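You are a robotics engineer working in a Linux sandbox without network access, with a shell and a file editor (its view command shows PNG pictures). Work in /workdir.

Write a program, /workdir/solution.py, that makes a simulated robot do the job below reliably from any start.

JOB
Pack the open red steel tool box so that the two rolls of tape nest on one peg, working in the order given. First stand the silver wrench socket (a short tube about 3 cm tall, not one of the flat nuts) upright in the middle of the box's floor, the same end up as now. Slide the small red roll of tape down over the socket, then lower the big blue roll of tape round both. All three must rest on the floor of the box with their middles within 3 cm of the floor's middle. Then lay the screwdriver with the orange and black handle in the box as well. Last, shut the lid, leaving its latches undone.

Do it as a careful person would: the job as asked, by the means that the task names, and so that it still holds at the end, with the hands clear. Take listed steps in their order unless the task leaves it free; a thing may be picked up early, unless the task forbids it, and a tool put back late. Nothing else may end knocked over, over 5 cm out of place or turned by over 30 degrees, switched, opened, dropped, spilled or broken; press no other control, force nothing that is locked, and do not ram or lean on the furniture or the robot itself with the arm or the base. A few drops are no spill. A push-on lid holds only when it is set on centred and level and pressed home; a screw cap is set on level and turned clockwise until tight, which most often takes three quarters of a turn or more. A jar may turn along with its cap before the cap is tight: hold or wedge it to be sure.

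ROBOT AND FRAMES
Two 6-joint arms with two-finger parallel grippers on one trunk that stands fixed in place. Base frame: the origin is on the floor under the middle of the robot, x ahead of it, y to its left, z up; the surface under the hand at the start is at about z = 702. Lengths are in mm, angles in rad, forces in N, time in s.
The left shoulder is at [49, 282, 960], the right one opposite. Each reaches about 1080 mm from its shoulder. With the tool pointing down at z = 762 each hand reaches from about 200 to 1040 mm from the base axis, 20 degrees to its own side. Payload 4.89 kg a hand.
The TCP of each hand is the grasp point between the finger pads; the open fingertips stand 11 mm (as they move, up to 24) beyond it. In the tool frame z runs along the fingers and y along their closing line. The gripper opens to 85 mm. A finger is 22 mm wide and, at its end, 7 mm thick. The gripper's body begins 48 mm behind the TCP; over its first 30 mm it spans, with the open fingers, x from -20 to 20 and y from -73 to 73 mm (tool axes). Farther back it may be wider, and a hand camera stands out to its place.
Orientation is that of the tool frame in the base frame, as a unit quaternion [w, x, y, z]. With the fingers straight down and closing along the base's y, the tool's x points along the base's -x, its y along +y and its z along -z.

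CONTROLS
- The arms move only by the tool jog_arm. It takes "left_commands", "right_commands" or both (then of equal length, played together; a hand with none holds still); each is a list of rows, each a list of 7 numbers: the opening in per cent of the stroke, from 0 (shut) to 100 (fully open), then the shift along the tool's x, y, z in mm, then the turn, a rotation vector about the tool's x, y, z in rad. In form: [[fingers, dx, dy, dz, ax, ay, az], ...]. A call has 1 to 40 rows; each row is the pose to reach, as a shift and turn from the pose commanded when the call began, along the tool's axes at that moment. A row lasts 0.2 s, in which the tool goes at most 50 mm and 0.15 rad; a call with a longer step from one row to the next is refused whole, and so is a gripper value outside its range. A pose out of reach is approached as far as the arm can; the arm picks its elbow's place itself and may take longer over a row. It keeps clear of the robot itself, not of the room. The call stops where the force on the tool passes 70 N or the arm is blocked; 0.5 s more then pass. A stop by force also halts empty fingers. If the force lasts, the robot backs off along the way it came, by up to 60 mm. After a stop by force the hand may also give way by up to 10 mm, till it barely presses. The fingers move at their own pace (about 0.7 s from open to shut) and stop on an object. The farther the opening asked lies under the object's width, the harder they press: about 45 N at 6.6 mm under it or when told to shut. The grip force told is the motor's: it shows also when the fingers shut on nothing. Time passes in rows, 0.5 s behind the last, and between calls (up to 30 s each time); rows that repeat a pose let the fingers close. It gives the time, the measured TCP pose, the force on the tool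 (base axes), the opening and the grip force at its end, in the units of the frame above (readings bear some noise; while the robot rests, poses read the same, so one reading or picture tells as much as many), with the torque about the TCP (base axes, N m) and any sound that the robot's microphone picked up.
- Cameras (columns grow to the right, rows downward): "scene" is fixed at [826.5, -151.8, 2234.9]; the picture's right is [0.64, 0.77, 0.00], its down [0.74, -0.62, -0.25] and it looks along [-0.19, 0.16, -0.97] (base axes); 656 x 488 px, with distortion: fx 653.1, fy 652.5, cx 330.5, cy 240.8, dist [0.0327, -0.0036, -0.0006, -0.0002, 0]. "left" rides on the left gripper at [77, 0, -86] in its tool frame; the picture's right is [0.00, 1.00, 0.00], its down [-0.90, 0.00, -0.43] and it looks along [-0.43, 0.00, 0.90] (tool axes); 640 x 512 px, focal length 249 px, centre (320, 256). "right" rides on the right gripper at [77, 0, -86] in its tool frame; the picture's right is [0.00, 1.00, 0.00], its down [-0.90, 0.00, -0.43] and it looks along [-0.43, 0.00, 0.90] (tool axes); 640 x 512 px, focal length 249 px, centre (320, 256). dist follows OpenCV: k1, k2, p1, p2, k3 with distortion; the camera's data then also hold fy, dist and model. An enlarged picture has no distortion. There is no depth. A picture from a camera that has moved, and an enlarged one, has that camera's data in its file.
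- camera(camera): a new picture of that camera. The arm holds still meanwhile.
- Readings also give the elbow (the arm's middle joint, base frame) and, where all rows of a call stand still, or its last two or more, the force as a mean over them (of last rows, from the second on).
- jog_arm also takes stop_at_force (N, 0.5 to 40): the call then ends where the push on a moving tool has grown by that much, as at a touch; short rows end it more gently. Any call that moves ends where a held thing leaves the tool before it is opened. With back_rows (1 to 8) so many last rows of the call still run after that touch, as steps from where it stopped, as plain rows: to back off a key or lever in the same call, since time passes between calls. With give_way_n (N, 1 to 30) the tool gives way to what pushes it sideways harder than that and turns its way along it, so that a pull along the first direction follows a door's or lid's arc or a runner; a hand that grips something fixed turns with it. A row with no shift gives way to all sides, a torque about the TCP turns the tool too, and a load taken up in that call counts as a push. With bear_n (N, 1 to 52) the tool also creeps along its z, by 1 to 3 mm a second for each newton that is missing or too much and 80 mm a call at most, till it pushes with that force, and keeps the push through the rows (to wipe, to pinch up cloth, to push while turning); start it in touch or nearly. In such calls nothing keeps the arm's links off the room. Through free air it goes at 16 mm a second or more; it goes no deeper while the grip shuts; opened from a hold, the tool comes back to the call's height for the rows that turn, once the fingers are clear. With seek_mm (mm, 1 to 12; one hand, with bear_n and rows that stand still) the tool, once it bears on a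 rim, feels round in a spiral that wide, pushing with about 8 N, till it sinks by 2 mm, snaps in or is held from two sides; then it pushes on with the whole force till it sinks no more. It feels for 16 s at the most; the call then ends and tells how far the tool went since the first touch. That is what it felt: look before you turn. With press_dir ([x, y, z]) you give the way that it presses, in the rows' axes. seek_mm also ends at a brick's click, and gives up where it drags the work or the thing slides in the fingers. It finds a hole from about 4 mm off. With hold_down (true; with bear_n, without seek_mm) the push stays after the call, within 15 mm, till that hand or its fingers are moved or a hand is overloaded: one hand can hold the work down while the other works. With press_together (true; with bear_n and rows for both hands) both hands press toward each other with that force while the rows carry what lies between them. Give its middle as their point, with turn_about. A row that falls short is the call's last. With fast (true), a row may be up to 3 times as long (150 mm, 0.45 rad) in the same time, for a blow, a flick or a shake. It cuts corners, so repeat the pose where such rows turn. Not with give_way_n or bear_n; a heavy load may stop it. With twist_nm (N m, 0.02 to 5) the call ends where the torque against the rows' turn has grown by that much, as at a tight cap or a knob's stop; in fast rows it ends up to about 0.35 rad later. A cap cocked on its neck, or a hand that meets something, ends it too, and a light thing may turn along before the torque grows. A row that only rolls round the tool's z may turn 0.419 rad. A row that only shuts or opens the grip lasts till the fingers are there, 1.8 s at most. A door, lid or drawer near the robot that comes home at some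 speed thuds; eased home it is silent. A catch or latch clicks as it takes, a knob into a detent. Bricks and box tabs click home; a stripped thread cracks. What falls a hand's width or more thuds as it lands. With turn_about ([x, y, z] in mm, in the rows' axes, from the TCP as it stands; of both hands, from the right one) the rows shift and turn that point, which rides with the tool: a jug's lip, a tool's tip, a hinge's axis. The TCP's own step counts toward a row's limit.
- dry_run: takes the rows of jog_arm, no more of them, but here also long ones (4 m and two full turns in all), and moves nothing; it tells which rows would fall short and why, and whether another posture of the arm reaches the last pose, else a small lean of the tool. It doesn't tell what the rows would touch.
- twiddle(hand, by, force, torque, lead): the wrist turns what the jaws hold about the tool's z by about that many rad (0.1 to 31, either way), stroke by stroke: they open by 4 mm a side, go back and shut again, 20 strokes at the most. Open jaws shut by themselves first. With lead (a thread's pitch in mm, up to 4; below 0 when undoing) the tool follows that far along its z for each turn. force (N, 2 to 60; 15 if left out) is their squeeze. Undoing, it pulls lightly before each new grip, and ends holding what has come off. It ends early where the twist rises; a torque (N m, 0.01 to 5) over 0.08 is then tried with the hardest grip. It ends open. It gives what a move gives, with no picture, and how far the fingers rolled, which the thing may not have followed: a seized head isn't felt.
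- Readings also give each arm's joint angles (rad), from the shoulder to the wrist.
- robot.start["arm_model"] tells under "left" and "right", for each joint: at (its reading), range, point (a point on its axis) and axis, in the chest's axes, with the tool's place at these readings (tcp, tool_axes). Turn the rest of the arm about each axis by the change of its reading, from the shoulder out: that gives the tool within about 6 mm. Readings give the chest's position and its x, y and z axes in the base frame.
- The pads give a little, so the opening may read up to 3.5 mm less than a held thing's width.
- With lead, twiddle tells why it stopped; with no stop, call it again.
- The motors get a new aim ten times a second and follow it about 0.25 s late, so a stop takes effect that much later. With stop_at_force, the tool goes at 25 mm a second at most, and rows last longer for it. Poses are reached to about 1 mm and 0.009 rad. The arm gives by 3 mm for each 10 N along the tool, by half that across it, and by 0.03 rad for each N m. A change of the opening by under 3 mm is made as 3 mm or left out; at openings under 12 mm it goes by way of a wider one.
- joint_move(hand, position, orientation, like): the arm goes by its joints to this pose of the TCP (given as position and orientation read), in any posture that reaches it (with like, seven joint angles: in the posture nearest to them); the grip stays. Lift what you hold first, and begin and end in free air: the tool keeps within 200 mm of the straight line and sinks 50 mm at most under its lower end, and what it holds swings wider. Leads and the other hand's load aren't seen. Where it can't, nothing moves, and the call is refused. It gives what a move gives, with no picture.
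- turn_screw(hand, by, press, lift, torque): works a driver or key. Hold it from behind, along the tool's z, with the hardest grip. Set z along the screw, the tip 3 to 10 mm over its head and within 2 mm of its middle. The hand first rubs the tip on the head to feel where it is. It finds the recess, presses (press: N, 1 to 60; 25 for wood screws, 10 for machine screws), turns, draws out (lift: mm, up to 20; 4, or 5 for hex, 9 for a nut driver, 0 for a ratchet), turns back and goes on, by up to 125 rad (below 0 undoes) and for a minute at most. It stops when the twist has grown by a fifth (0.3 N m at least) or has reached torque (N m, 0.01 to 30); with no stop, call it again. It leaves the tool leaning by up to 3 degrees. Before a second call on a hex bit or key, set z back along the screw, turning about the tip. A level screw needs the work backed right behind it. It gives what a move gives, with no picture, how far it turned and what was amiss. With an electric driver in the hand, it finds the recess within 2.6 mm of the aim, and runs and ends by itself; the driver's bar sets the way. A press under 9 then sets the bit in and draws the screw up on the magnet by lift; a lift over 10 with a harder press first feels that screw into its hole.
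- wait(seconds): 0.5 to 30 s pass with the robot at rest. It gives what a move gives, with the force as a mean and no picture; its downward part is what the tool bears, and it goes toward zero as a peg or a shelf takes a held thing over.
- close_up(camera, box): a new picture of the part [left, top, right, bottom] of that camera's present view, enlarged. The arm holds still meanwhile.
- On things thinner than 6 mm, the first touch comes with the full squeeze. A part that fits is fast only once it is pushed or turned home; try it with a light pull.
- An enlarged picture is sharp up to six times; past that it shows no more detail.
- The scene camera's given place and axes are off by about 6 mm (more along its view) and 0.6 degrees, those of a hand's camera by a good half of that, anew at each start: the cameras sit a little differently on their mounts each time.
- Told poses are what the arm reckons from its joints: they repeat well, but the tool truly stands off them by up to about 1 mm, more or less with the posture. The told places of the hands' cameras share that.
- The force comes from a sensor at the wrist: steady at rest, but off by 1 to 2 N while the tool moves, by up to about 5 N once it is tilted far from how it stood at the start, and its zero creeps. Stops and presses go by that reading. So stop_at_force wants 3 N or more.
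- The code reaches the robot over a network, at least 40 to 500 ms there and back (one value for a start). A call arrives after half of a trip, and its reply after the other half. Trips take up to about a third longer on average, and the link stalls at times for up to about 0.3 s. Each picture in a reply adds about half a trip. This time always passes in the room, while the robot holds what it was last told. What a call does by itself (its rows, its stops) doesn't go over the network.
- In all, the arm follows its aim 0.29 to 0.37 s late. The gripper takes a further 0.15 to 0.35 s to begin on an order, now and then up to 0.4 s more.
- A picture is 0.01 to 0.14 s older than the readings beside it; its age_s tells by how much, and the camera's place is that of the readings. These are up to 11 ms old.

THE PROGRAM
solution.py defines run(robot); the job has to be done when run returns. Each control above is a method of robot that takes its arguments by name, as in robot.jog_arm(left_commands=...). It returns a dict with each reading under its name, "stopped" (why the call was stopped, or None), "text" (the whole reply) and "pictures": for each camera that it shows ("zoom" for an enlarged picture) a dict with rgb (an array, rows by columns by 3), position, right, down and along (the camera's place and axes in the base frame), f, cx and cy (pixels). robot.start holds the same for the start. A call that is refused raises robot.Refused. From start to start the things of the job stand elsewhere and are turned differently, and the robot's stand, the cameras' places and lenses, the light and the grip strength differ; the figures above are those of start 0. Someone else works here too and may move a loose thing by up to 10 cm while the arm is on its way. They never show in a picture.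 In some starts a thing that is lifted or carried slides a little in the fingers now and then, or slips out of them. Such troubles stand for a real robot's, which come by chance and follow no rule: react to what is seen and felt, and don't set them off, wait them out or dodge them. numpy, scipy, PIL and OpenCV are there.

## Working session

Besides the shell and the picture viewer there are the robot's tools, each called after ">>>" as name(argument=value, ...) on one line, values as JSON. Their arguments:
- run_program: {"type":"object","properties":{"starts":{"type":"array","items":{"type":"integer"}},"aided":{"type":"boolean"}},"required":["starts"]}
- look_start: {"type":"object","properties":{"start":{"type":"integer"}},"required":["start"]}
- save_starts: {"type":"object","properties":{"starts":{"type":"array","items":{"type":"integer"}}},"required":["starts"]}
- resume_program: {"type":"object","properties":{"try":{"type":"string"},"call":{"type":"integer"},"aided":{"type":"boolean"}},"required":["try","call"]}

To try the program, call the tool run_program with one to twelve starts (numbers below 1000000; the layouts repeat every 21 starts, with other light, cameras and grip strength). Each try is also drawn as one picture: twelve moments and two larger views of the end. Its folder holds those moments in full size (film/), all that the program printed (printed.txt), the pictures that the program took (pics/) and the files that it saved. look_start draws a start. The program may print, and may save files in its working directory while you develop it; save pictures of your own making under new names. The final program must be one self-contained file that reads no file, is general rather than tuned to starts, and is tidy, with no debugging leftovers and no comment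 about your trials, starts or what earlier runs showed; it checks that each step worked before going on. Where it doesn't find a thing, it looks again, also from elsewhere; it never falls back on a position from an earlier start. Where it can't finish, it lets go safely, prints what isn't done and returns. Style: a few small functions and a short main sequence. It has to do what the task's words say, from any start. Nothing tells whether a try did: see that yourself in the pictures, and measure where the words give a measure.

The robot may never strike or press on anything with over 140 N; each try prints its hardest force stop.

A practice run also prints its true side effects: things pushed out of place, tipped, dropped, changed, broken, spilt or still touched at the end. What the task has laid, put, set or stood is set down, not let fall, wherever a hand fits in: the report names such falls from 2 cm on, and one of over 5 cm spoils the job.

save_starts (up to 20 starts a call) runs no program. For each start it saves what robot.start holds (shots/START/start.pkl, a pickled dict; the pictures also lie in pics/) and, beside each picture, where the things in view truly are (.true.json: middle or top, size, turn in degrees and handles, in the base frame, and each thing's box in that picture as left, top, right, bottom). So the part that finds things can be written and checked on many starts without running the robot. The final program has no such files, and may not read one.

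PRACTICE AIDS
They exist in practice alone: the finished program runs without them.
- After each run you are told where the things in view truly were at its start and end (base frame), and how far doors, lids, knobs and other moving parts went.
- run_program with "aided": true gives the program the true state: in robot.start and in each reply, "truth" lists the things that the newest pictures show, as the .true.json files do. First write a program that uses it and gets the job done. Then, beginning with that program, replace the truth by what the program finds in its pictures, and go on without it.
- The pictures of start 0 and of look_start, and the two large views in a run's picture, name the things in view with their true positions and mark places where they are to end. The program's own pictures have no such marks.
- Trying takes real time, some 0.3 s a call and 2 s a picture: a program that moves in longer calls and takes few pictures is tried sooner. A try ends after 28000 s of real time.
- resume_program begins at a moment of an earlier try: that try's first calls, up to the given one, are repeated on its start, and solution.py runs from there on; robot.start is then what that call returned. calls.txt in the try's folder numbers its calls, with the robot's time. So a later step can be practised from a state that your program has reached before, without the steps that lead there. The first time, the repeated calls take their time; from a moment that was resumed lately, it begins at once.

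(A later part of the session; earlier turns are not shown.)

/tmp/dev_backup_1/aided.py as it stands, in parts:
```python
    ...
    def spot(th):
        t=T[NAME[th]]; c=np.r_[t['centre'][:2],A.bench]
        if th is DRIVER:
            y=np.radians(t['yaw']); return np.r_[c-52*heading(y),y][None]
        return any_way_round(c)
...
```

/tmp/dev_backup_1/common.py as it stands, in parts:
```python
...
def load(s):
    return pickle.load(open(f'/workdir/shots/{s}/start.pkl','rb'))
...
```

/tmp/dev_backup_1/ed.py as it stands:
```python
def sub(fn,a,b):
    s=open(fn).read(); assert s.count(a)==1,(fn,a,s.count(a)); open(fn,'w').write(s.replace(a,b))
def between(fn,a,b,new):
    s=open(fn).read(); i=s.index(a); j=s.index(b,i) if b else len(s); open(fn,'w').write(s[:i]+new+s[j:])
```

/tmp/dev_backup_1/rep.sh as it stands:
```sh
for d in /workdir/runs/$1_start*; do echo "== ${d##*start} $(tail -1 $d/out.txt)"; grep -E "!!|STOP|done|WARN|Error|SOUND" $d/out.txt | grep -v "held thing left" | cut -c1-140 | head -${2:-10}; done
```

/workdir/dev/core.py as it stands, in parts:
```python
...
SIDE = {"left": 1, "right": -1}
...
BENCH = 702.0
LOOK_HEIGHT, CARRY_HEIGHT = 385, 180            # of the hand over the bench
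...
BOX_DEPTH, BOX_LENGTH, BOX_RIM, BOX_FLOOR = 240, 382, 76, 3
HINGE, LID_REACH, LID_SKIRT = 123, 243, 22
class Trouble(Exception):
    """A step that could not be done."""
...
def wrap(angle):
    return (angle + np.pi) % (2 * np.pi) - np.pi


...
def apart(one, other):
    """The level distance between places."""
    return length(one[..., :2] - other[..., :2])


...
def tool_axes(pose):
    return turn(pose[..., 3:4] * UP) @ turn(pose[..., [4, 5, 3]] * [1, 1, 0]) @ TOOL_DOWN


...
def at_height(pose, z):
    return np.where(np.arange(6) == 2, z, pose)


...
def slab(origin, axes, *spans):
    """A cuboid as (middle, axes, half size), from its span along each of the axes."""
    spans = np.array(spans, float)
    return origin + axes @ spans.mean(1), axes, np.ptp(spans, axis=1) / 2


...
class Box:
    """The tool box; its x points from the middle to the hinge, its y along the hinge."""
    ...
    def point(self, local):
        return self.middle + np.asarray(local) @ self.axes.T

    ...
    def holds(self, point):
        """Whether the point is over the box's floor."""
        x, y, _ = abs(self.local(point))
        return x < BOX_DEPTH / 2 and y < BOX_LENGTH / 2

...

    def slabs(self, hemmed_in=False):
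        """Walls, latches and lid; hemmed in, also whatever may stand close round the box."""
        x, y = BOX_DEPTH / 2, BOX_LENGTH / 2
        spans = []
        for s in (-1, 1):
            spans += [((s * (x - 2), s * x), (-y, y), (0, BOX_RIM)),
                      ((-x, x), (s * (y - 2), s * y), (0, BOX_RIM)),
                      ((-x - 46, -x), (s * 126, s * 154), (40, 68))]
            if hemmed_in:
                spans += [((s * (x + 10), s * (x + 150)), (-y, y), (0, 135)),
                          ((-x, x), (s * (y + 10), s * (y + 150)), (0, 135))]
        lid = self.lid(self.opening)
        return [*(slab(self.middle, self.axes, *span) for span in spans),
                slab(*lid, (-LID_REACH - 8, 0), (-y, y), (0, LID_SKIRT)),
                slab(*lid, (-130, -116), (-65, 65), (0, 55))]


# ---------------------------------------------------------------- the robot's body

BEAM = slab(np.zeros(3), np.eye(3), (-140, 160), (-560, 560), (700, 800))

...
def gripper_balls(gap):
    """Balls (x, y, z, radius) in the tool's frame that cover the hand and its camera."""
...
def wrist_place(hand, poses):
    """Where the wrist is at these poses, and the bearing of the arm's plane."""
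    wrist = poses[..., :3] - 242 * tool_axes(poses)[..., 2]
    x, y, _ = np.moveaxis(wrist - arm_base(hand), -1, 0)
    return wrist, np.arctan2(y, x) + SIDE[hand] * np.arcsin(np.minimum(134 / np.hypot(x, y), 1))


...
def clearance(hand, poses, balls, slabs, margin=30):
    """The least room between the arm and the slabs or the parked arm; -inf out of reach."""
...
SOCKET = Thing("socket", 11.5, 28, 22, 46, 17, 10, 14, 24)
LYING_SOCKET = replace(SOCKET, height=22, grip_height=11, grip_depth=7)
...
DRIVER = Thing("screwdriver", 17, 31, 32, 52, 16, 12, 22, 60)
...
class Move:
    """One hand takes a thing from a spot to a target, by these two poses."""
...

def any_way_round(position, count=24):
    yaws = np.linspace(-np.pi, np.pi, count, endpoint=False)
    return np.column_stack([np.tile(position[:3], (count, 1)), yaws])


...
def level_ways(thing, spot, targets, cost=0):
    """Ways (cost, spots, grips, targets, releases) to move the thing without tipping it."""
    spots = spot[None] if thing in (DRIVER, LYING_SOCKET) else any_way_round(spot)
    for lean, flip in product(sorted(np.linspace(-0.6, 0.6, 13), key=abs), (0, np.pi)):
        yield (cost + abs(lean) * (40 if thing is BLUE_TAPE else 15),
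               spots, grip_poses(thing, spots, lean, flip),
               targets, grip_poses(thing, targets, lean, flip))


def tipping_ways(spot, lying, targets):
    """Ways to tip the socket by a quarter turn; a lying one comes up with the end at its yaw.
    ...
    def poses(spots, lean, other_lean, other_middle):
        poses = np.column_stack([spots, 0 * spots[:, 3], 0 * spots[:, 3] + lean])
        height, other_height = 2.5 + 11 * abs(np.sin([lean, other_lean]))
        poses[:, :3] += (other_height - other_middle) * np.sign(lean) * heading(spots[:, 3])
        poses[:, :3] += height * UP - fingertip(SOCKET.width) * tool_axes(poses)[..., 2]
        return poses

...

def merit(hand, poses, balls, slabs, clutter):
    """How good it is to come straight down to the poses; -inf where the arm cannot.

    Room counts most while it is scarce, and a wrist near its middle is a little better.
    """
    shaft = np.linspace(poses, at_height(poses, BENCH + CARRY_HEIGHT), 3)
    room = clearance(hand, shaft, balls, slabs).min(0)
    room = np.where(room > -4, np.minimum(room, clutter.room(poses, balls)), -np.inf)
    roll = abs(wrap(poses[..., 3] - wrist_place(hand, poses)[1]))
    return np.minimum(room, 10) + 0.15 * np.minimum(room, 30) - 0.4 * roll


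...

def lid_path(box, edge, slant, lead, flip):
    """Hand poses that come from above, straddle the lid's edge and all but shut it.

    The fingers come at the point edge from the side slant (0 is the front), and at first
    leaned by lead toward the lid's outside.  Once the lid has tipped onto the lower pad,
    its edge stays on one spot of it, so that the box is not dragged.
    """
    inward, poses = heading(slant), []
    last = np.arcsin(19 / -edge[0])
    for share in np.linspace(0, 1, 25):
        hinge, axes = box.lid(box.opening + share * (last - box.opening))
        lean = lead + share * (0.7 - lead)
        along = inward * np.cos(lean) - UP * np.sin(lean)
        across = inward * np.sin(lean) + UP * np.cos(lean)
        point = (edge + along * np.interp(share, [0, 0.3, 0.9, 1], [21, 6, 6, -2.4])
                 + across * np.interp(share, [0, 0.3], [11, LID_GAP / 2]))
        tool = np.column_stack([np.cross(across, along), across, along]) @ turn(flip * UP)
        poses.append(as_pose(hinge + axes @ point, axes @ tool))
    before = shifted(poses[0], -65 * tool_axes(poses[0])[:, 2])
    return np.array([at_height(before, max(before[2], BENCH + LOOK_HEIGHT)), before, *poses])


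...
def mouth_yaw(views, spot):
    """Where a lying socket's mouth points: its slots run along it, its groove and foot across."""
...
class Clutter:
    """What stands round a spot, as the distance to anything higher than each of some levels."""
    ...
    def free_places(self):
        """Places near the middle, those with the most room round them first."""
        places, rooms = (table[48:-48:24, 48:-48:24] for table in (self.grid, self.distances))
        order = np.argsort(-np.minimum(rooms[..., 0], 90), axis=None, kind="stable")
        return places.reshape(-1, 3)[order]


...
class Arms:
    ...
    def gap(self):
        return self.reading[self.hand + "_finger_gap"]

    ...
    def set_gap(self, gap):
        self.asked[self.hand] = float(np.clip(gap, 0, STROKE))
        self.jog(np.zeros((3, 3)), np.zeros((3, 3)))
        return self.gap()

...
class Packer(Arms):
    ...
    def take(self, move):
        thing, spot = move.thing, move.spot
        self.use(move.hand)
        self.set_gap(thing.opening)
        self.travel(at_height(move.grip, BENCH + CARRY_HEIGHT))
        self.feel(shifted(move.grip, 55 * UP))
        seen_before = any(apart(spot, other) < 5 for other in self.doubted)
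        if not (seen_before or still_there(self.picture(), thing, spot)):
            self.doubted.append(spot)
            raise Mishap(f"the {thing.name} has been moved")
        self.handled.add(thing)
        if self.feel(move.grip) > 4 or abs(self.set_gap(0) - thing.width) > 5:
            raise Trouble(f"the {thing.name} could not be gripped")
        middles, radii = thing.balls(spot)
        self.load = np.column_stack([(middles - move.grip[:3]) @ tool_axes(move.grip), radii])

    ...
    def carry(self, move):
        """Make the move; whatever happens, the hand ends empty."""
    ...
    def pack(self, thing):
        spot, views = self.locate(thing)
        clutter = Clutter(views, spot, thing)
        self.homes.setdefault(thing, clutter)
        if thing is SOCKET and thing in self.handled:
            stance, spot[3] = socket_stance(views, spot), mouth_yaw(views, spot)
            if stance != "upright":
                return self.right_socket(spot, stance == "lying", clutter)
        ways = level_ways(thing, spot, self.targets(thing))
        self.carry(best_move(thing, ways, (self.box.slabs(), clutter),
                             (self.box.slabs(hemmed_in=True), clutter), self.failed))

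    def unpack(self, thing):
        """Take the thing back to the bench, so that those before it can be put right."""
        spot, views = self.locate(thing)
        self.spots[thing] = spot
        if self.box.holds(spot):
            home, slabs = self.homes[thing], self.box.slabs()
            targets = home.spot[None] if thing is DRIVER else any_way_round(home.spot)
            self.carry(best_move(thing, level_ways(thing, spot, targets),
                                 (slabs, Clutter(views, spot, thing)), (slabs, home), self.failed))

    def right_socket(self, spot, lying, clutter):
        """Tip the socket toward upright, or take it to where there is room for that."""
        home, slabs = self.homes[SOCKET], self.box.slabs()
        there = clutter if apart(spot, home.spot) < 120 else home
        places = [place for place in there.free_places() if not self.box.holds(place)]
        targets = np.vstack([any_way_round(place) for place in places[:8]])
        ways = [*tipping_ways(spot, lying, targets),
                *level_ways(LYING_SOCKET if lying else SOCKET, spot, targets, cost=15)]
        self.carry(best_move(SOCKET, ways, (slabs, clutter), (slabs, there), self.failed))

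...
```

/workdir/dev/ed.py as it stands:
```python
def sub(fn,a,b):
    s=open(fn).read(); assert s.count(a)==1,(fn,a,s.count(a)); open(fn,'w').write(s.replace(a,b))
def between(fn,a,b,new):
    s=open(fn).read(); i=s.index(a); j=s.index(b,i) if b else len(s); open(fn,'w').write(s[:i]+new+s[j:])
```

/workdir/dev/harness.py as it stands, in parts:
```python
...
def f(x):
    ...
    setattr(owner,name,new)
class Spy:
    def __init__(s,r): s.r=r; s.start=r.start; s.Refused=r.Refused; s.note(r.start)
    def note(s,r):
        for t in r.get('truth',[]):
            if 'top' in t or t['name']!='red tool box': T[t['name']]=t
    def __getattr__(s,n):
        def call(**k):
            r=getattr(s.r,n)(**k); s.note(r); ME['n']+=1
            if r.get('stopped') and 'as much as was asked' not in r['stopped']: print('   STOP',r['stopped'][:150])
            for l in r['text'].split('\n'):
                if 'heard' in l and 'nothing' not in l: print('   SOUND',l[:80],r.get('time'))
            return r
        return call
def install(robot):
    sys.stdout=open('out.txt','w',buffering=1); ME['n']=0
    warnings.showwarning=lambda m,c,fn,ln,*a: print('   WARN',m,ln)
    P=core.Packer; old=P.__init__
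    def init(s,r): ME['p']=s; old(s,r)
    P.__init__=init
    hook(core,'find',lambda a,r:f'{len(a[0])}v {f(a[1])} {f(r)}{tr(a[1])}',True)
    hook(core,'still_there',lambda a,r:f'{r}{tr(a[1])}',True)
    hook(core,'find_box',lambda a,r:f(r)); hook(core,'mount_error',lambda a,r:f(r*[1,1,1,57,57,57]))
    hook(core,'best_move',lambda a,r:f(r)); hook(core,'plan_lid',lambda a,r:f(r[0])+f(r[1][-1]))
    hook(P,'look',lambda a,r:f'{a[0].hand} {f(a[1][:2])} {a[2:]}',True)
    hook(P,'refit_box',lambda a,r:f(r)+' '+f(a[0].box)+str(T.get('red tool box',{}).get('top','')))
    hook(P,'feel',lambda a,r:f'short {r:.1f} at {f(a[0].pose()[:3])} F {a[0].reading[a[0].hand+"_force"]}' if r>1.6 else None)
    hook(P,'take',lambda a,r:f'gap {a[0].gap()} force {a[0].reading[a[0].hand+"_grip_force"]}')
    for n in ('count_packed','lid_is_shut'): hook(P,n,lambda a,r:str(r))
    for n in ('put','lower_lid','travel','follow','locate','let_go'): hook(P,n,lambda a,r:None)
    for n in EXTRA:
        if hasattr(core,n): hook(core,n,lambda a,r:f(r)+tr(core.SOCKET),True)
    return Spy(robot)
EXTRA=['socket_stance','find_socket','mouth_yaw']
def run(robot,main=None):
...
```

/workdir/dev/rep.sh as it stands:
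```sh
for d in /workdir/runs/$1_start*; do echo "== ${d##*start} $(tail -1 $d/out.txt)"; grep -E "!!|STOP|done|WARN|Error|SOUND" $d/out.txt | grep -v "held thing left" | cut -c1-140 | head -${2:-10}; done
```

```bash
cd /workdir/dev && python - <<'E'
from ed import *
between('p1_geom.py','    def slabs(self, hemmed_in=False):','\n\n# ---------------------------------------------------------------- the robot','''    def slabs(self):
        """The walls, the latches, the lid and its handle."""
        x, y = BOX_DEPTH / 2, BOX_LENGTH / 2
        spans = []
        for s in (-1, 1):
            spans += [((s * (x - 2), s * x), (-y, y), (0, BOX_RIM)),
                      ((-x, x), (s * (y - 2), s * y), (0, BOX_RIM)),
                      ((-x - 46, -x), (s * 126, s * 154), (40, 68))]
        lid = self.lid(self.opening)
        return [*(slab(self.middle, self.axes, *span) for span in spans),
                slab(*lid, (-LID_REACH - 8, 0), (-y, y), (0, LID_SKIRT)),
                slab(*lid, (-130, -116), (-65, 65), (0, 55))]

    def surroundings(self):
        """Slabs for whatever may stand close round the box."""
        x, y = BOX_DEPTH / 2 + 10, BOX_LENGTH / 2 + 10
        return [slab(self.middle, self.axes, *span, (0, 150)) for s in (-1, 1) for span in
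                (((s * x, s * (x + 140)), (-y, y)), ((-x, x), (s * y, s * (y + 140))))]
''')
between('p2_plan.py','def merit(','def lid_path(','''def merit(hand, poses, balls, box, clutter):
    """How good it is to come straight down to the poses; -inf where the arm cannot.

    Room counts most while it is scarce, and a wrist near its middle is a little better.
    """
    shaft = np.linspace(poses, at_height(poses, BENCH + CARRY_HEIGHT), 3)
    far_out = balls if box.holds(poses[0]) else balls[balls[:, 2] < -200]
    room = np.minimum(clearance(hand, shaft, balls, box.slabs()).min(0),
                      clearance(hand, poses, far_out, box.surroundings()))
    room = np.where(room > -4, np.minimum(room, clutter.room(poses, balls)), -np.inf)
    roll = abs(wrap(poses[..., 3] - wrist_place(hand, poses)[1]))
    return np.minimum(room, 10) + 0.15 * np.minimum(room, 30) - 0.4 * roll


def distrust(hand, poses, failed):
    """The cost of poses that are like those at which this hand or the other has failed."""
    cost, axes = 0, tool_axes(poses)
    for which, pose in failed:
        alike = (abs((axes * tool_axes(pose)).sum(-2)) > 0.96).all(-1) & (apart(poses, pose) < 15)
        cost += 15 * alike + 5 * (hand == which) * (apart(poses, pose) < 60)
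    return cost


def best_move(thing, ways, box, source, goal, failed):
    """The best of the ways for either hand; source and goal are the clutter at their ends."""
    balls, best, move = gripper_balls(thing.opening), -np.inf, None
    for (cost, spots, grips, targets, releases), hand in product(ways, SIDE):
        if best > 29 - cost:
            break
        take = merit(hand, grips, balls, box, source) - distrust(hand, grips, failed)
        give = merit(hand, releases, balls, box, goal) - distrust(hand, releases, failed)
        i, j = take.argmax(), give.argmax()
        if take[i] + give[j] - cost > best:
            best = take[i] + give[j] - cost
            move = Move(thing, hand, spots[i], targets[j], grips[i], releases[j])
    if move is None:
        raise Trouble(f"no hand can move the {thing.name} as it must")
    return move


''')
sub('p2_plan.py','''    spots = spot[None] if thing in (DRIVER, LYING_SOCKET) else any_way_round(spot)
''','''    spots = {DRIVER: spot[None], LYING_SOCKET: any_way_round(spot, 4)}.get(thing, any_way_round(spot))
''')
sub('p2_plan.py','''def any_way_round(position, count=24):
    yaws = np.linspace(-np.pi, np.pi, count, endpoint=False)
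    return np.column_stack([np.tile(position[:3], (count, 1)), yaws])
''','''def any_way_round(position, count=24, yaw=0):
    yaws = yaw + np.linspace(0, 2 * np.pi, count, endpoint=False)
    return np.column_stack([np.tile(position[:3], (count, 1)), yaws])
''')
sub('p2_plan.py','''    spots = {DRIVER: spot[None], LYING_SOCKET: any_way_round(spot, 4)}.get(thing, any_way_round(spot))
''','''    spots = any_way_round(spot, {DRIVER: 1, LYING_SOCKET: 4}.get(thing, 24), spot[3])
''')
sub('p7_job.py','''        self.carry(best_move(thing, ways, (self.box.slabs(), clutter),
                             (self.box.slabs(hemmed_in=True), clutter), self.failed))
''','''        self.carry(best_move(thing, ways, self.box, clutter, clutter, self.failed))
''')
sub('p7_job.py','''            home, slabs = self.homes[thing], self.box.slabs()
            targets = home.spot[None] if thing is DRIVER else any_way_round(home.spot)
            self.carry(best_move(thing, level_ways(thing, spot, targets),
                                 (slabs, Clutter(views, spot, thing)), (slabs, home), self.failed))
''','''            home, clutter = self.homes[thing], Clutter(views, spot, thing)
            targets = home.spot[None] if thing is DRIVER else any_way_round(home.spot)
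            ways = level_ways(thing, spot, targets)
            self.carry(best_move(thing, ways, self.box, clutter, home, self.failed))
''')
sub('p7_job.py','''        home, slabs = self.homes[SOCKET], self.box.slabs()
''','''        home = self.homes[SOCKET]
''')
sub('p7_job.py','ways, (slabs, clutter), (slabs, there), self.failed))','ways, self.box, clutter, there, self.failed))')
sub('p7_job.py','abs(self.set_gap(0) - thing.width) > 5:','not -5 < self.set_gap(0) - thing.width < 9:')
E
sh mk.sh; cat > t_62.py <<'E'
import pickle,time
from core import *
from harness import f
L=pickle.load(open('../runs/017_start62/log.pkl','rb'))
E=[e for e in L if e['tag']=='find_socket']
v0,s0=E[1]['args'][0],E[1]['result'][1]; home=Clutter(v0,s0,SOCKET)
v,s=E[3]['args'][0],E[3]['result'][1]; s[3]=mouth_yaw(v,s); cl=Clutter(v,s,SOCKET)
box=Box(np.array([689.6,239.4,702]),np.radians(-1.2),np.radians(100.4))
places=[p for p in home.free_places() if not box.holds(p)]
targets=np.vstack([any_way_round(p) for p in places[:8]])
failed=[]
for k in range(4):
    t=time.time()
    ways=[*tipping_ways(s,True,targets),*level_ways(LYING_SOCKET,s,targets,cost=15)]
    m=best_move(SOCKET,ways,box,cl,home,failed); print(f(m),time.time()-t); failed.append((m.hand,m.grip))
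class Free:
    def room(s,p,b): return np.full(len(p),99.)
print('lying anywhere in the box')
for x in (-107,-80,0,80,107):
    row=''
    for y in (-178,-150,-100,0,100,150,178):
        for yaw in (0,.8,1.57,2.4):
            if (abs(x)>100 and abs(yaw-1.57)>.1) or (abs(y)>170 and yaw>0): row+=' '; continue
            s=np.r_[box.point([x,y,3]),yaw]
            ways=[*tipping_ways(s,True,targets[:24]),*level_ways(LYING_SOCKET,s,targets[:24],cost=15)]
            try: m=best_move(SOCKET,ways,box,Free(),Free(),[]); row+='T' if abs(m.grip[5]-m.release[5])>1 else 'l'
            except Trouble: row+='-'
        row+=' | '
    print(x,row)
E
time python t_62.py
```

```text
Move(socket left grip [765.2 220.4 735.3 5.59 0.00 -0.30] rel [409.0 -124.5 732.3 5.50 0.00 -0.30]) 2.469212293624878
Move(socket right grip [764.8 212.2 735.7 7.2 0.00 -0.40] rel [406.8 -71.3 732.7 0.52 0.00 -0.40]) 2.4667162895202637
Move(socket left grip [765.2 220.4 735.3 5.59 0.00 -0.30] rel [409.0 -124.5 732.3 5.50 0.00 -0.30]) 2.541882276535034
Move(socket right grip [764.8 212.2 735.7 7.2 0.00 -0.40] rel [406.8 -71.3 732.7 0.52 0.00 -0.40]) 2.4122180938720703
lying anywhere in the box
-107      |   -  |   l  |   l  |   l  |   -  |      | 
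-80 -    | -T-l | lTll | lTll | llll | -l-l | -    | 
0 l    | lTTT | lTTl | lTTl | llll | llll | l    | 
80 -    | -l-T | lllT | llll | llll | -l-l | -    | 
107      |   -  |   l  |   l  |   l  |   -  |      | 
real	0m42.837s
user	0m42.455s
sys	0m0.524s
```

```bash
cd /workdir/dev && python - <<'E'
from ed import *
sub('harness.py','''            r=getattr(s.r,n)(**k); s.note(r); ME['n']+=1
''','''            drop=n=='jog_arm' and chaos(k)
            r=getattr(s.r,n)(**k); s.note(r); ME['n']+=1
            if drop: r=dict(r,stopped='forced: the held thing left the tool')
''')
sub('harness.py','class Spy:','''import json,os,random
PLAN=[]
def chaos(k):
    """dev only: open the fingers at a planned moment of a carry"""
    p=ME['p']
    if p.load is None: ME['loaded']=0; return False
    ME['loaded']=ME.get('loaded',0)+1
    for item in PLAN:
        if item[0]==ME.get('thing') and item[1]==ME['loaded']:
            PLAN.remove(item); key=p.hand+'_commands'; rows=k[key]
            at=random.randrange(len(rows)//3,len(rows)); rows=[list(r) for r in (rows+[rows[-1]]*4)[:at+4]]
            for r in rows[at:]: r[0]=min(100,(p.gap()+7)/.852)
            k[key]=rows; k.pop('stop_at_force',None); print('   CHAOS',item,at); return True
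    return False
class Spy:''')
sub('harness.py','''    return Spy(robot)
''','''    carry=P.carry
    def noted(s,m): ME['thing']=m.thing.name; return carry(s,m)
    P.carry=noted
    if os.path.exists('/workdir/dev/chaos.json'):
        for names,stages in json.load(open('/workdir/dev/chaos.json')): PLAN.append((random.choice(names),random.choice(stages)))
        print('PLAN',PLAN)
    return Spy(robot)
''')
E
echo '[[["socket"],[1,2,3,3]]]' > chaos.json; sed -i 's/!!|STOP/!!|CHAOS|socket_stance (lying|inv)|STOP/' rep.sh; cat rep.sh
```

```text
for d in /workdir/runs/$1_start*; do echo "== ${d##*start} $(tail -1 $d/out.txt)"; grep -E "!!|CHAOS|socket_stance (lying|inv)|STOP|done|WARN|Error|SOUND" $d/out.txt | grep -v "held thing left" | cut -c1-140 | head -${2:-10}; done
```

>>> run_program(starts=[0,1,2,3,4,5], aided=true)

```text
start 0: the program ran to its end; ended at 593 s after 269 calls; force stops 0; side effects: socket was dropped, not set down; socket was let fall 8 cm into its place; picture: runs/018_start0/film.png
truly, at the start (base frame, mm): socket middle [317.0, -118.0, 716.0], turned 179.0 degrees; red tool box top [739.0, 239.0, 705.0], turned -91.0 degrees; insulating tape middle [435.0, -363.0, 711.0], turned 119.0 degrees; masking tape middle [496.0, -245.0, 714.0], turned -91.0 degrees; cross screwdriver middle [409.0, 68.0, 717.0], turned 162.0 degrees; tool box lid middle [905.0, 236.0, 896.0], turned to 100.0 degrees (shut 0.0, open 100.0); crimper anvil middle [574.0, 326.0, 819.0], slid to -0.0 (shut 0.0, open 11.0); left tool box latch middle [599.0, 382.0, 754.0], turned to 55.3 degrees (shut 0.0, open 60.0); right tool box latch middle [592.0, 103.0, 752.0], turned to 60.0 degrees (shut 0.0, open 60.0); crimper jaws middle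 [538.0, 322.0, 728.0], turned to -0.0 degrees (shut 0.0, open 6.0); rubber mallet middle [444.0, 297.0, 732.0], turned -127.0 degrees
truly, at the end (base frame, mm): masking tape middle [743.0, 244.0, 717.0], turned -61.0 degrees; cross screwdriver middle [732.0, 156.0, 720.0], turned 149.0 degrees; tool box lid middle [738.0, 239.0, 799.0], turned to -0.0 degrees (shut 0.0, open 100.0); fuel bottle cap middle [650.0, -650.0, 886.0], turned -90.0 degrees
truly, parts that move: tool box lid turns from 0 (shut) to 100 (open) degrees: 100 at the start, -0 to 100 on the way, -0 at the end; crimper anvil slides from 0 (shut) to 11 (open) mm: -0 at the start, -0 to -0 on the way, -0 at the end; left tool box latch turns from 0 (shut) to 60 (open) degrees: 55.3 at the start, 55.3 to 55.5 on the way, 55.5 at the end; right tool box latch turns from 0 (shut) to 60 (open) degrees: 60 at the start, 60 to 60 on the way, 60 at the end; crimper jaws turns from 0 (shut) to 6 (open) degrees: -0 at the start, -0 to -0 on the way, -0 at the end; white hub carton right flap turns from -90 (shut) to 176 (open) degrees: 175 at the start, 175 to 175 on the way, 175 at the end; green brake pad box lid turns from 0 (shut) to 150 (open) degrees: -0 at the start, -0 to -0 on the way, -0 at the end; blue brake pad box lid turns from 0 (shut) to 150 (open) degrees: -0 at the start, -0 to -0 on the way, -0 at the end

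start 1: the program ran to its end; ended at 990 s after 481 calls; force stops 0; side effects: none; picture: runs/018_start1/film.png
truly, at the start (base frame, mm): socket middle [388.0, -216.0, 716.0], turned 9.0 degrees; red tool box top [789.0, 189.0, 705.0], turned -91.0 degrees; insulating tape middle [391.0, -371.0, 711.0], turned 125.0 degrees; masking tape middle [574.0, -435.0, 714.0], turned 64.0 degrees; cross screwdriver middle [532.0, -148.0, 717.0], turned 63.0 degrees; tool box lid middle [955.0, 185.0, 896.0], turned to 100.0 degrees (shut 0.0, open 100.0); crimper anvil middle [624.0, 276.0, 819.0], slid to -0.0 (shut 0.0, open 11.0); right tool box latch middle [642.0, 53.0, 752.0], turned to 60.0 degrees (shut 0.0, open 60.0); crimper jaws middle [588.0, 272.0, 728.0], turned to -0.0 degrees (shut 0.0, open 6.0); rubber mallet middle [494.0, 247.0, 732.0], turned -127.0 degrees; left tool box latch middle [649.0, 332.0, 754.0], turned to 55.3 degrees (shut 0.0, open 60.0); spark plugs carton middle [665.0, -125.0, 729.0], turned -99.0 degrees; corner bead crimper middle [604.0, 416.0, 746.0], turned -84.0 degrees; red tool box middle [789.0, 189.0, 740.0], turned -91.0 degrees
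truly, at the end (base frame, mm): cross screwdriver middle [785.0, 275.0, 720.0], turned -152.0 degrees; tool box lid middle [788.0, 189.0, 799.0], turned to -0.0 degrees (shut 0.0, open 100.0); fuel bottle cap middle [700.0, -700.0, 886.0], turned -90.0 degrees
truly, parts that move: tool box lid turns from 0 (shut) to 100 (open) degrees: 100 at the start, -0 to 100 on the way, -0 at the end; crimper anvil slides from 0 (shut) to 11 (open) mm: -0 at the start, -0 to -0 on the way, -0 at the end; right tool box latch turns from 0 (shut) to 60 (open) degrees: 60 at the start, 60 to 60 on the way, 60 at the end; crimper jaws turns from 0 (shut) to 6 (open) degrees: -0 at the start, -0 to -0 on the way, -0 at the end; left tool box latch turns from 0 (shut) to 60 (open) degrees: 55.3 at the start, 55.1 to 55.4 on the way, 55.1 at the end; white hub carton right flap turns from -90 (shut) to 176 (open) degrees: 175 at the start, 175 to 175 on the way, 175 at the end; green brake pad box lid turns from 0 (shut) to 150 (open) degrees: -0 at the start, -0 to -0 on the way, -0 at the end; red-printed nail carton front flap turns from -90 (shut) to 176 (open) degrees: 176 at the start, 176 to 176 on the way, 176 at the end

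start 2: the program ran to its end; ended at 663 s after 303 calls; force stops 0; side effects: socket was dropped, not set down; socket was let fall 6 cm into its place; picture: runs/018_start2/film.png
truly, at the start (base frame, mm): socket middle [543.0, 49.0, 716.0], turned 149.0 degrees; red tool box top [739.0, 189.0, 705.0], turned -91.0 degrees; insulating tape middle [384.0, -421.0, 711.0], turned -138.0 degrees; masking tape middle [362.0, -161.0, 714.0], turned -51.0 degrees; cross screwdriver middle [504.0, -86.0, 717.0], turned -101.0 degrees; tool box lid middle [905.0, 186.0, 896.0], turned to 100.0 degrees (shut 0.0, open 100.0); crimper anvil middle [574.0, 276.0, 819.0], slid to -0.0 (shut 0.0, open 11.0); left tool box latch middle [599.0, 332.0, 754.0], turned to 55.3 degrees (shut 0.0, open 60.0); crimper jaws middle [538.0, 272.0, 728.0], turned to -0.0 degrees (shut 0.0, open 6.0); rubber mallet middle [444.0, 247.0, 732.0], turned -127.0 degrees; corner bead crimper middle [554.0, 416.0, 746.0], turned -84.0 degrees; red tool box middle [739.0, 189.0, 740.0], turned -91.0 degrees; right tool box latch middle [592.0, 53.0, 752.0], turned to 60.0 degrees (shut 0.0, open 60.0); spark plugs carton middle [615.0, -125.0, 729.0], turned -99.0 degrees; blue brake pad box lid middle [633.0, 537.0, 756.0], turned to -0.0 degrees (shut 0.0, open 150.0)
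truly, at the end (base frame, mm): socket middle [740.0, 192.0, 719.0], turned 162.0 degrees; red tool box top [739.0, 189.0, 705.0], turned -91.0 degrees; insulating tape middle [740.0, 191.0, 714.0], turned 177.0 degrees; masking tape middle [361.0, -137.0, 714.0], turned -60.0 degrees; cross screwdriver middle [504.0, -86.0, 717.0], turned -101.0 degrees; tool box lid middle [905.0, 186.0, 896.0], turned to 100.0 degrees (shut 0.0, open 100.0); fuel bottle cap middle [650.0, -700.0, 886.0], turned -90.0 degrees
truly, parts that move: tool box lid turns from 0 (shut) to 100 (open) degrees: 100 at the start, 100 to 100 on the way, 100 at the end; crimper anvil slides from 0 (shut) to 11 (open) mm: -0 at the start, -0 to -0 on the way, -0 at the end; left tool box latch turns from 0 (shut) to 60 (open) degrees: 55.3 at the start, 55.3 to 55.4 on the way, 55.4 at the end; crimper jaws turns from 0 (shut) to 6 (open) degrees: -0 at the start, -0 to -0 on the way, -0 at the end; right tool box latch turns from 0 (shut) to 60 (open) degrees: 60 at the start, 60 to 60 on the way, 60 at the end; blue brake pad box lid turns from 0 (shut) to 150 (open) degrees: -0 at the start, -0 to -0 on the way, -0 at the end; white hub carton right flap turns from -90 (shut) to 176 (open) degrees: 175 at the start, 175 to 175 on the way, 175 at the end; green brake pad box lid turns from 0 (shut) to 150 (open) degrees: -0 at the start, -0 to -0 on the way, -0 at the end

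start 3: the program ran to its end; ended at 566 s after 270 calls; force stops 0; side effects: socket was dropped, not set down; socket was let fall 9 cm into its place; picture: runs/018_start3/film.png
truly, at the start (base frame, mm): socket middle [491.0, -108.0, 716.0], turned -109.0 degrees; red tool box top [789.0, 190.0, 705.0], turned -91.0 degrees; insulating tape middle [516.0, -372.0, 711.0], turned 16.0 degrees; masking tape middle [345.0, -187.0, 714.0], turned -128.0 degrees; cross screwdriver middle [484.0, 15.0, 717.0], turned 160.0 degrees; tool box lid middle [955.0, 186.0, 896.0], turned to 100.0 degrees (shut 0.0, open 100.0); crimper anvil middle [624.0, 276.0, 819.0], slid to -0.0 (shut 0.0, open 11.0); left tool box latch middle [649.0, 333.0, 754.0], turned to 55.3 degrees (shut 0.0, open 60.0); rubber mallet middle [494.0, 247.0, 732.0], turned -127.0 degrees; crimper jaws middle [588.0, 272.0, 728.0], turned to -0.0 degrees (shut 0.0, open 6.0); spark plugs carton middle [665.0, -125.0, 729.0], turned -99.0 degrees; corner bead crimper middle [604.0, 416.0, 746.0], turned -84.0 degrees
truly, at the end (base frame, mm): socket middle [789.0, 190.0, 719.0], turned -75.0 degrees; insulating tape middle [789.0, 193.0, 714.0], turned 80.0 degrees; masking tape middle [791.0, 199.0, 717.0], turned -66.0 degrees; cross screwdriver middle [741.0, 125.0, 720.0], turned 119.0 degrees; tool box lid middle [788.0, 189.0, 799.0], turned to -0.0 degrees (shut 0.0, open 100.0); fuel bottle cap middle [700.0, -700.0, 886.0], turned -90.0 degrees
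truly, parts that move: tool box lid turns from 0 (shut) to 100 (open) degrees: 100 at the start, -0 to 100 on the way, -0 at the end; crimper anvil slides from 0 (shut) to 11 (open) mm: -0 at the start, -0 to -0 on the way, -0 at the end; left tool box latch turns from 0 (shut) to 60 (open) degrees: 55.3 at the start, 55.1 to 55.4 on the way, 55.2 at the end; crimper jaws turns from 0 (shut) to 6 (open) degrees: -0 at the start, -0 to -0 on the way, -0 at the end; right tool box latch turns from 0 (shut) to 60 (open) degrees: 60 at the start, 60 to 60 on the way, 60 at the end; white hub carton right flap turns from -90 (shut) to 176 (open) degrees: 175 at the start, 175 to 175 on the way, 175 at the end; green brake pad box lid turns from 0 (shut) to 150 (open) degrees: -0 at the start, -0 to -0 on the way, -0 at the end; blue brake pad box lid turns from 0 (shut) to 150 (open) degrees: -0 at the start, -0 to -0 on the way, -0 at the end

start 4: the program ran to its end; ended at 500 s after 229 calls; force stops 0; side effects: socket was dropped, not set down; socket was let fall 8 cm into its place; picture: runs/018_start4/film.png
truly, at the start (base frame, mm): socket middle [414.0, 5.0, 716.0], turned 78.0 degrees; red tool box top [739.0, 189.0, 705.0], turned -91.0 degrees; insulating tape middle [505.0, -207.0, 711.0], turned -94.0 degrees; masking tape middle [335.0, -339.0, 714.0], turned 10.0 degrees; cross screwdriver middle [258.0, -24.0, 717.0], turned 93.0 degrees; tool box lid middle [905.0, 186.0, 896.0], turned to 100.0 degrees (shut 0.0, open 100.0); crimper anvil middle [574.0, 276.0, 819.0], slid to -0.0 (shut 0.0, open 11.0); spark plugs carton middle [615.0, -125.0, 729.0], turned -99.0 degrees; rubber mallet middle [444.0, 247.0, 732.0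], turned -127.0 degrees; left tool box latch middle [599.0, 332.0, 754.0], turned to 55.3 degrees (shut 0.0, open 60.0)
truly, at the end (base frame, mm): cross screwdriver middle [692.0, 126.0, 720.0], turned 118.0 degrees; tool box lid middle [738.0, 189.0, 799.0], turned to -0.0 degrees (shut 0.0, open 100.0); fuel bottle cap middle [650.0, -700.0, 886.0], turned -90.0 degrees
truly, parts that move: tool box lid turns from 0 (shut) to 100 (open) degrees: 100 at the start, -0 to 100 on the way, -0 at the end; crimper anvil slides from 0 (shut) to 11 (open) mm: -0 at the start, -0 to -0 on the way, -0 at the end; left tool box latch turns from 0 (shut) to 60 (open) degrees: 55.3 at the start, 55.3 to 55.5 on the way, 55.5 at the end; right tool box latch turns from 0 (shut) to 60 (open) degrees: 60 at the start, 60 to 60 on the way, 60 at the end; crimper jaws turns from 0 (shut) to 6 (open) degrees: -0 at the start, -0 to -0 on the way, -0 at the end; white hub carton right flap turns from -90 (shut) to 176 (open) degrees: 175 at the start, 175 to 175 on the way, 175 at the end; green brake pad box lid turns from 0 (shut) to 150 (open) degrees: -0 at the start, -0 to -0 on the way, -0 at the end; blue brake pad box lid turns from 0 (shut) to 150 (open) degrees: -0 at the start, -0 to -0 on the way, -0 at the end

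start 5: the program ran to its end; ended at 659 s after 310 calls; force stops 0; side effects: none; picture: runs/018_start5/film.png
truly, at the start (base frame, mm): socket middle [430.0, 9.0, 716.0], turned -143.0 degrees; red tool box top [789.0, 139.0, 705.0], turned -91.0 degrees; insulating tape middle [354.0, -213.0, 711.0], turned 42.0 degrees; masking tape middle [703.0, -344.0, 714.0], turned 158.0 degrees; cross screwdriver middle [522.0, -76.0, 717.0], turned 66.0 degrees; tool box lid middle [955.0, 135.0, 896.0], turned to 100.0 degrees (shut 0.0, open 100.0); crimper anvil middle [624.0, 226.0, 819.0], slid to -0.0 (shut 0.0, open 11.0); left tool box latch middle [649.0, 282.0, 754.0], turned to 55.3 degrees (shut 0.0, open 60.0); rubber mallet middle [494.0, 197.0, 732.0], turned -127.0 degrees; corner bead crimper middle [604.0, 366.0, 746.0], turned -84.0 degrees; crimper jaws middle [588.0, 222.0, 728.0], turned to -0.0 degrees (shut 0.0, open 6.0); spark plugs carton middle [665.0, -175.0, 729.0], turned -99.0 degrees; blue brake pad box lid middle [683.0, 487.0, 756.0], turned to -0.0 degrees (shut 0.0, open 150.0); fuel bottle cap middle [700.0, -750.0, 886.0], turned -90.0 degrees
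truly, at the end (base frame, mm): cross screwdriver middle [747.0, 205.0, 720.0], turned -121.0 degrees; tool box lid middle [788.0, 139.0, 799.0], turned to -0.0 degrees (shut 0.0, open 100.0); fuel bottle cap middle [700.0, -750.0, 886.0], turned -90.0 degrees
truly, parts that move: tool box lid turns from 0 (shut) to 100 (open) degrees: 100 at the start, -0 to 100 on the way, -0 at the end; crimper anvil slides from 0 (shut) to 11 (open) mm: -0 at the start, -0 to -0 on the way, -0 at the end; left tool box latch turns from 0 (shut) to 60 (open) degrees: 55.3 at the start, 55 to 55.5 on the way, 55 at the end; crimper jaws turns from 0 (shut) to 6 (open) degrees: -0 at the start, -0 to -0 on the way, -0 at the end; blue brake pad box lid turns from 0 (shut) to 150 (open) degrees: -0 at the start, -0 to -0 on the way, -0 at the end; right tool box latch turns from 0 (shut) to 60 (open) degrees: 60 at the start, 60 to 60 on the way, 60 at the end; white hub carton right flap turns from -90 (shut) to 176 (open) degrees: 175 at the start, 175 to 175 on the way, 175 at the end; green brake pad box lid turns from 0 (shut) to 150 (open) degrees: -0 at the start, -0 to -0 on the way, -0 at the end
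```

```bash
cd /workdir/dev && sh rep.sh 018 14
```

```text
== 0 cpu 44 calls 269
   !! take: Trouble('the socket could not be gripped') pose [317.2 -117.6 732.7 -0.78 0.00 0.00] gap 0.0 t=139.3
   CHAOS ('socket', 3) 9
   SOUND heard: thud 222.9
   !! follow: Mishap('a thing slipped out of the fingers') pose [739.6 239.2 818.7 -0.26 0.00 0.00] gap 30.8 t=222.9
   SOUND heard: thud 568.3
done: the box is packed and shut
== 1 cpu 74 calls 481
   !! take: Mishap('the socket has been moved') pose [387.8 -215.3 787.2 -0.79 0.00 -0.00] gap 46.4 t=125.7
   CHAOS ('socket', 1) 2
   !! follow: Mishap('a thing slipped out of the fingers') pose [329.7 -216.4 882.4 -0.26 0.00 0.00] gap 31.7 t=195.3
   230 #125 socket_stance lying TRUE [333.0, -241.0, 712.0] tilt 90 yaw 4.0
   301 #161 socket_stance lying TRUE [419.0, -149.0, 712.0] tilt 90 yaw 134.0
   SOUND heard: thud 564.8
   !! follow: Mishap('a thing slipped out of the fingers') pose [638.3 -234.4 881.5 0.56 -0.01 0.11] gap 0.0 t=564.8
   !! follow: Mishap('a thing slipped out of the fingers') pose [611.8 -287.7 882.9 0.52 -0.00 -0.00] gap 0.0 t=650.9
   !! lower_lid: Trouble("the fingers did not get round the lid's edge") pose [947.7 186.9 1016.0 -1.58 0.31 -0.00] gap 60.5 t=888.4
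   SOUND heard: thud 967.9
done: the box is packed and shut
== 2 cpu 40 calls 303
   CHAOS ('socket', 3) 16
   !! follow: Mishap('a thing slipped out of the fingers') pose [739.1 190.6 787.0 0.52 0.00 -0.10] gap 28.2 t=161.5
   !! follow: Mishap('a thing slipped out of the fingers') pose [393.9 -126.0 880.1 -0.79 -0.01 -0.00] gap 0.0 t=336.5
   !! follow: Mishap('a thing slipped out of the fingers') pose [395.4 -125.7 856.0 -0.79 -0.00 0.00] gap 0.0 t=414.9
   SOUND heard: thud 494.9
   !! follow: Mishap('a thing slipped out of the fingers') pose [403.7 -113.8 881.7 -0.79 -0.01 -0.00] gap 0.0 t=494.9
   !! follow: Mishap('a thing slipped out of the fingers') pose [401.7 -107.1 876.4 -0.79 0.00 0.00] gap 0.0 t=574.6
   SOUND heard: thud 655.9
   !! follow: Mishap('a thing slipped out of the fingers') pose [397.3 -104.5 882.3 -0.78 0.00 -0.00] gap 0.0 t=655.9
not done: pack the blue tape, pack the screwdriver, shut the lid (a thing slipped out of the fingers)
== 3 cpu 43 calls 270
   CHAOS ('socket', 3) 7
   SOUND heard: thud 138.1
   !! follow: Mishap('a thing slipped out of the fingers') pose [788.7 189.3 828.0 -0.26 0.00 0.00] gap 27.6 t=138.1
   !! take: Mishap('the red tape has been moved') pose [514.5 -372.0 781.4 -0.78 -0.01 -0.10] gap 82.4 t=198.7
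   SOUND heard: thud 542.1
done: the box is packed and shut
== 4 cpu 38 calls 229
   CHAOS ('socket', 3) 8
   SOUND heard: thud 143.4
   !! follow: Mishap('a thing slipped out of the fingers') pose [740.4 189.8 824.3 -0.26 0.00 0.00] gap 28.1 t=143.4
   SOUND heard: thud 476.5
done: the box is packed and shut
== 5 cpu 49 calls 310
   CHAOS ('socket', 1) 5
   !! follow: Mishap('a thing slipped out of the fingers') pose [430.9 8.7 881.7 -0.52 -0.00 0.00] gap 27.5 t=133.7
   182 #97 socket_stance lying TRUE [490.0, -32.0, 712.0] tilt 90 yaw 48.0
   SOUND heard: thud 632.0
done: the box is packed and shut
```

```bash
cd /workdir/dev && grep -v "look\|refit" ../runs/018_start2/out.txt | cut -c1-180 | sed -n '/CHAOS/,$p' | head -70
```

```text
   CHAOS ('socket', 3) 16
   STOP forced: the held thing left the tool
   !! follow: Mishap('a thing slipped out of the fingers') pose [739.1 190.6 787.0 0.52 0.00 -0.10] gap 28.2 t=161.5
trying again: a thing slipped out of the fingers
   190 #84 find 4v socket (1.03 [739.1 192.0 705.0 0.00]) TRUE [740.0, 192.0, 719.0] tilt 0 yaw 162.0
   190 #84 socket_stance upright TRUE [740.0, 192.0, 719.0] tilt 0 yaw 162.0
   190 #84 count_packed 1
   196 #86 find 1v red tape (0.56 [379.5 -430.5 702.0 0.00]) TRUE [384.0, -421.0, 711.0] tilt 0 yaw -138.0
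   216 #95 find 4v red tape (1.00 [384.5 -421.0 703.0 0.00]) TRUE [384.0, -421.0, 711.0] tilt 0 yaw -138.0
   216 #95 best_move Move(red tape left grip [385.5 -420.4 726.3 0.52 0.00 0.10] rel [740.2 191.7 728.3 6.02 0.00 0.10])
   236 #100 find 1v red tape (1.15 [383.0 -420.5 703.0 0.00]) TRUE [384.0, -421.0, 711.0] tilt 0 yaw -138.0
   236 #100 still_there True TRUE [384.0, -421.0, 711.0] tilt 0 yaw -138.0
   243 #102 take gap 60.5 force 20.7
   255 #106 find 1v red tape (1.47 [737.2 192.6 755.0 0.00]) TRUE [738.0, 192.0, 763.0] tilt 1 yaw 178.0
   263 #109 feel short 8.4 at [741.8 190.5 729.7] F [-0.2, -0.3, 0.9]
   289 #125 find 4v socket (0.26 [765.4 187.1 705.0 0.00]) TRUE [740.0, 192.0, 719.0] tilt 0 yaw 162.0
   289 #125 find 4v red tape (1.05 [739.9 192.1 705.0 0.00]) TRUE [740.0, 191.0, 714.0] tilt 0 yaw 177.0
   289 #125 socket_stance upright TRUE [740.0, 192.0, 719.0] tilt 0 yaw 162.0
   289 #125 find 4v red tape (1.05 [739.9 192.1 706.0 0.00]) TRUE [740.0, 191.0, 714.0] tilt 0 yaw 177.0
   289 #125 count_packed 2
   295 #127 find 1v blue tape (0.64 [358.5 -170.5 702.0 0.00]) TRUE [362.0, -161.0, 714.0] tilt 0 yaw -51.0
   314 #136 find 4v blue tape (1.46 [361.5 -160.0 703.0 0.00]) TRUE [362.0, -161.0, 714.0] tilt 0 yaw -51.0
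   314 #136 best_move Move(blue tape left grip [394.7 -126.8 739.9 5.50 0.00 0.00] rel [752.1 237.5 741.9 6.02 0.00 0.00])
   329 #140 find 1v blue tape (1.40 [361.5 -160.0 703.0 0.00]) TRUE [362.0, -161.0, 714.0] tilt 0 yaw -51.0
   329 #140 still_there True TRUE [362.0, -161.0, 714.0] tilt 0 yaw -51.0
   335 #142 take gap 18.9 force 21.0
   STOP stopped in row 6 (left hand): the held thing left the tool; the commanded pose is now the measured one
   !! follow: Mishap('a thing slipped out of the fingers') pose [393.9 -126.0 880.1 -0.79 -0.01 -0.00] gap 0.0 t=336.5
trying again: a thing slipped out of the fingers
   358 #157 find 4v socket (0.26 [764.7 187.0 705.0 0.00]) TRUE [740.0, 192.0, 719.0] tilt 0 yaw 162.0
   358 #157 find 4v red tape (1.04 [739.7 192.0 705.0 0.00]) TRUE [740.0, 191.0, 714.0] tilt 0 yaw 177.0
   358 #157 socket_stance upright TRUE [740.0, 192.0, 719.0] tilt 0 yaw 162.0
   358 #157 find 4v red tape (1.04 [739.7 192.0 705.0 0.00]) TRUE [740.0, 191.0, 714.0] tilt 0 yaw 177.0
   358 #157 find 4v blue tape (0.09 [729.2 189.5 697.0 0.00]) TRUE [363.0, -160.0, 714.0] tilt 0 yaw -55.0
   358 #157 count_packed 2
   376 #166 find 4v blue tape (1.46 [363.0 -158.7 703.0 0.00]) TRUE [363.0, -160.0, 714.0] tilt 0 yaw -55.0
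   393 #175 find 4v blue tape (1.45 [363.0 -158.7 703.0 0.00]) TRUE [363.0, -160.0, 714.0] tilt 0 yaw -55.0
   393 #175 best_move Move(blue tape left grip [396.2 -125.5 739.9 5.50 0.00 0.00] rel [751.9 237.4 741.9 6.02 0.00 0.00])
   407 #179 find 1v blue tape (1.39 [363.0 -158.7 703.0 0.00]) TRUE [363.0, -160.0, 714.0] tilt 0 yaw -55.0
   407 #179 still_there True TRUE [363.0, -160.0, 714.0] tilt 0 yaw -55.0
   413 #181 take gap 17.3 force 20.9
   STOP stopped in row 5 (left hand): the held thing left the tool; the commanded pose is now the measured one
   !! follow: Mishap('a thing slipped out of the fingers') pose [395.4 -125.7 856.0 -0.79 -0.00 0.00] gap 0.0 t=414.9
trying again: a thing slipped out of the fingers
   438 #197 find 4v socket (0.25 [764.6 187.2 705.0 0.00]) TRUE [740.0, 192.0, 719.0] tilt 0 yaw 162.0
   438 #197 find 4v red tape (1.04 [739.6 191.7 705.0 0.00]) TRUE [740.0, 191.0, 714.0] tilt 0 yaw 177.0
   438 #197 socket_stance upright TRUE [740.0, 192.0, 719.0] tilt 0 yaw 162.0
   438 #197 find 4v red tape (1.04 [739.6 191.7 706.0 0.00]) TRUE [740.0, 191.0, 714.0] tilt 0 yaw 177.0
   438 #197 find 4v blue tape (0.10 [729.1 189.2 698.0 0.00]) TRUE [371.0, -147.0, 714.0] tilt 0 yaw -51.0
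   438 #197 count_packed 2
   456 #206 find 4v blue tape (1.45 [370.5 -145.8 703.0 0.00]) TRUE [371.0, -147.0, 714.0] tilt 0 yaw -51.0
   473 #215 find 4v blue tape (1.46 [370.5 -145.8 703.0 0.00]) TRUE [371.0, -147.0, 714.0] tilt 0 yaw -51.0
   473 #215 best_move Move(blue tape left grip [403.7 -112.6 739.9 5.50 0.00 0.00] rel [751.7 237.1 741.9 6.02 0.00 0.00])
   487 #219 find 1v blue tape (1.39 [370.5 -145.8 703.0 0.00]) TRUE [371.0, -147.0, 714.0] tilt 0 yaw -51.0
   487 #219 still_there True TRUE [371.0, -147.0, 714.0] tilt 0 yaw -51.0
   493 #221 take gap 18.9 force 21.4
   STOP stopped in row 6 (left hand): the held thing left the tool; the commanded pose is now the measured one
   SOUND heard: thud 494.9
   !! follow: Mishap('a thing slipped out of the fingers') pose [403.7 -113.8 881.7 -0.79 -0.01 -0.00] gap 0.0 t=494.9
trying again: a thing slipped out of the fingers
   517 #236 find 4v socket (0.26 [765.4 187.3 705.0 0.00]) TRUE [740.0, 192.0, 719.0] tilt 0 yaw 162.0
   517 #236 find 4v red tape (1.04 [739.9 191.8 705.0 0.00]) TRUE [740.0, 191.0, 714.0] tilt 0 yaw 177.0
   517 #236 socket_stance upright TRUE [740.0, 192.0, 719.0] tilt 0 yaw 162.0
   517 #236 find 4v red tape (1.04 [739.9 191.8 706.0 0.00]) TRUE [740.0, 191.0, 714.0] tilt 0 yaw 177.0
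   517 #236 find 4v blue tape (0.10 [728.9 189.8 698.0 0.00]) TRUE [369.0, -142.0, 714.0] tilt 0 yaw -56.0
   517 #236 count_packed 2
   536 #245 find 4v blue tape (1.45 [368.5 -141.2 702.0 0.00]) TRUE [369.0, -142.0, 714.0] tilt 0 yaw -56.0
   553 #254 find 4v blue tape (1.45 [368.5 -141.2 703.0 0.00]) TRUE [369.0, -142.0, 714.0] tilt 0 yaw -56.0
   553 #254 best_move Move(blue tape left grip [401.7 -108.0 739.9 5.50 0.00 0.00] rel [752.0 237.2 741.9 6.02 0.00 0.00])
   567 #258 find 1v blue tape (1.38 [368.5 -141.2 703.0 0.00]) TRUE [369.0, -142.0, 714.0] tilt 0 yaw -56.0
```

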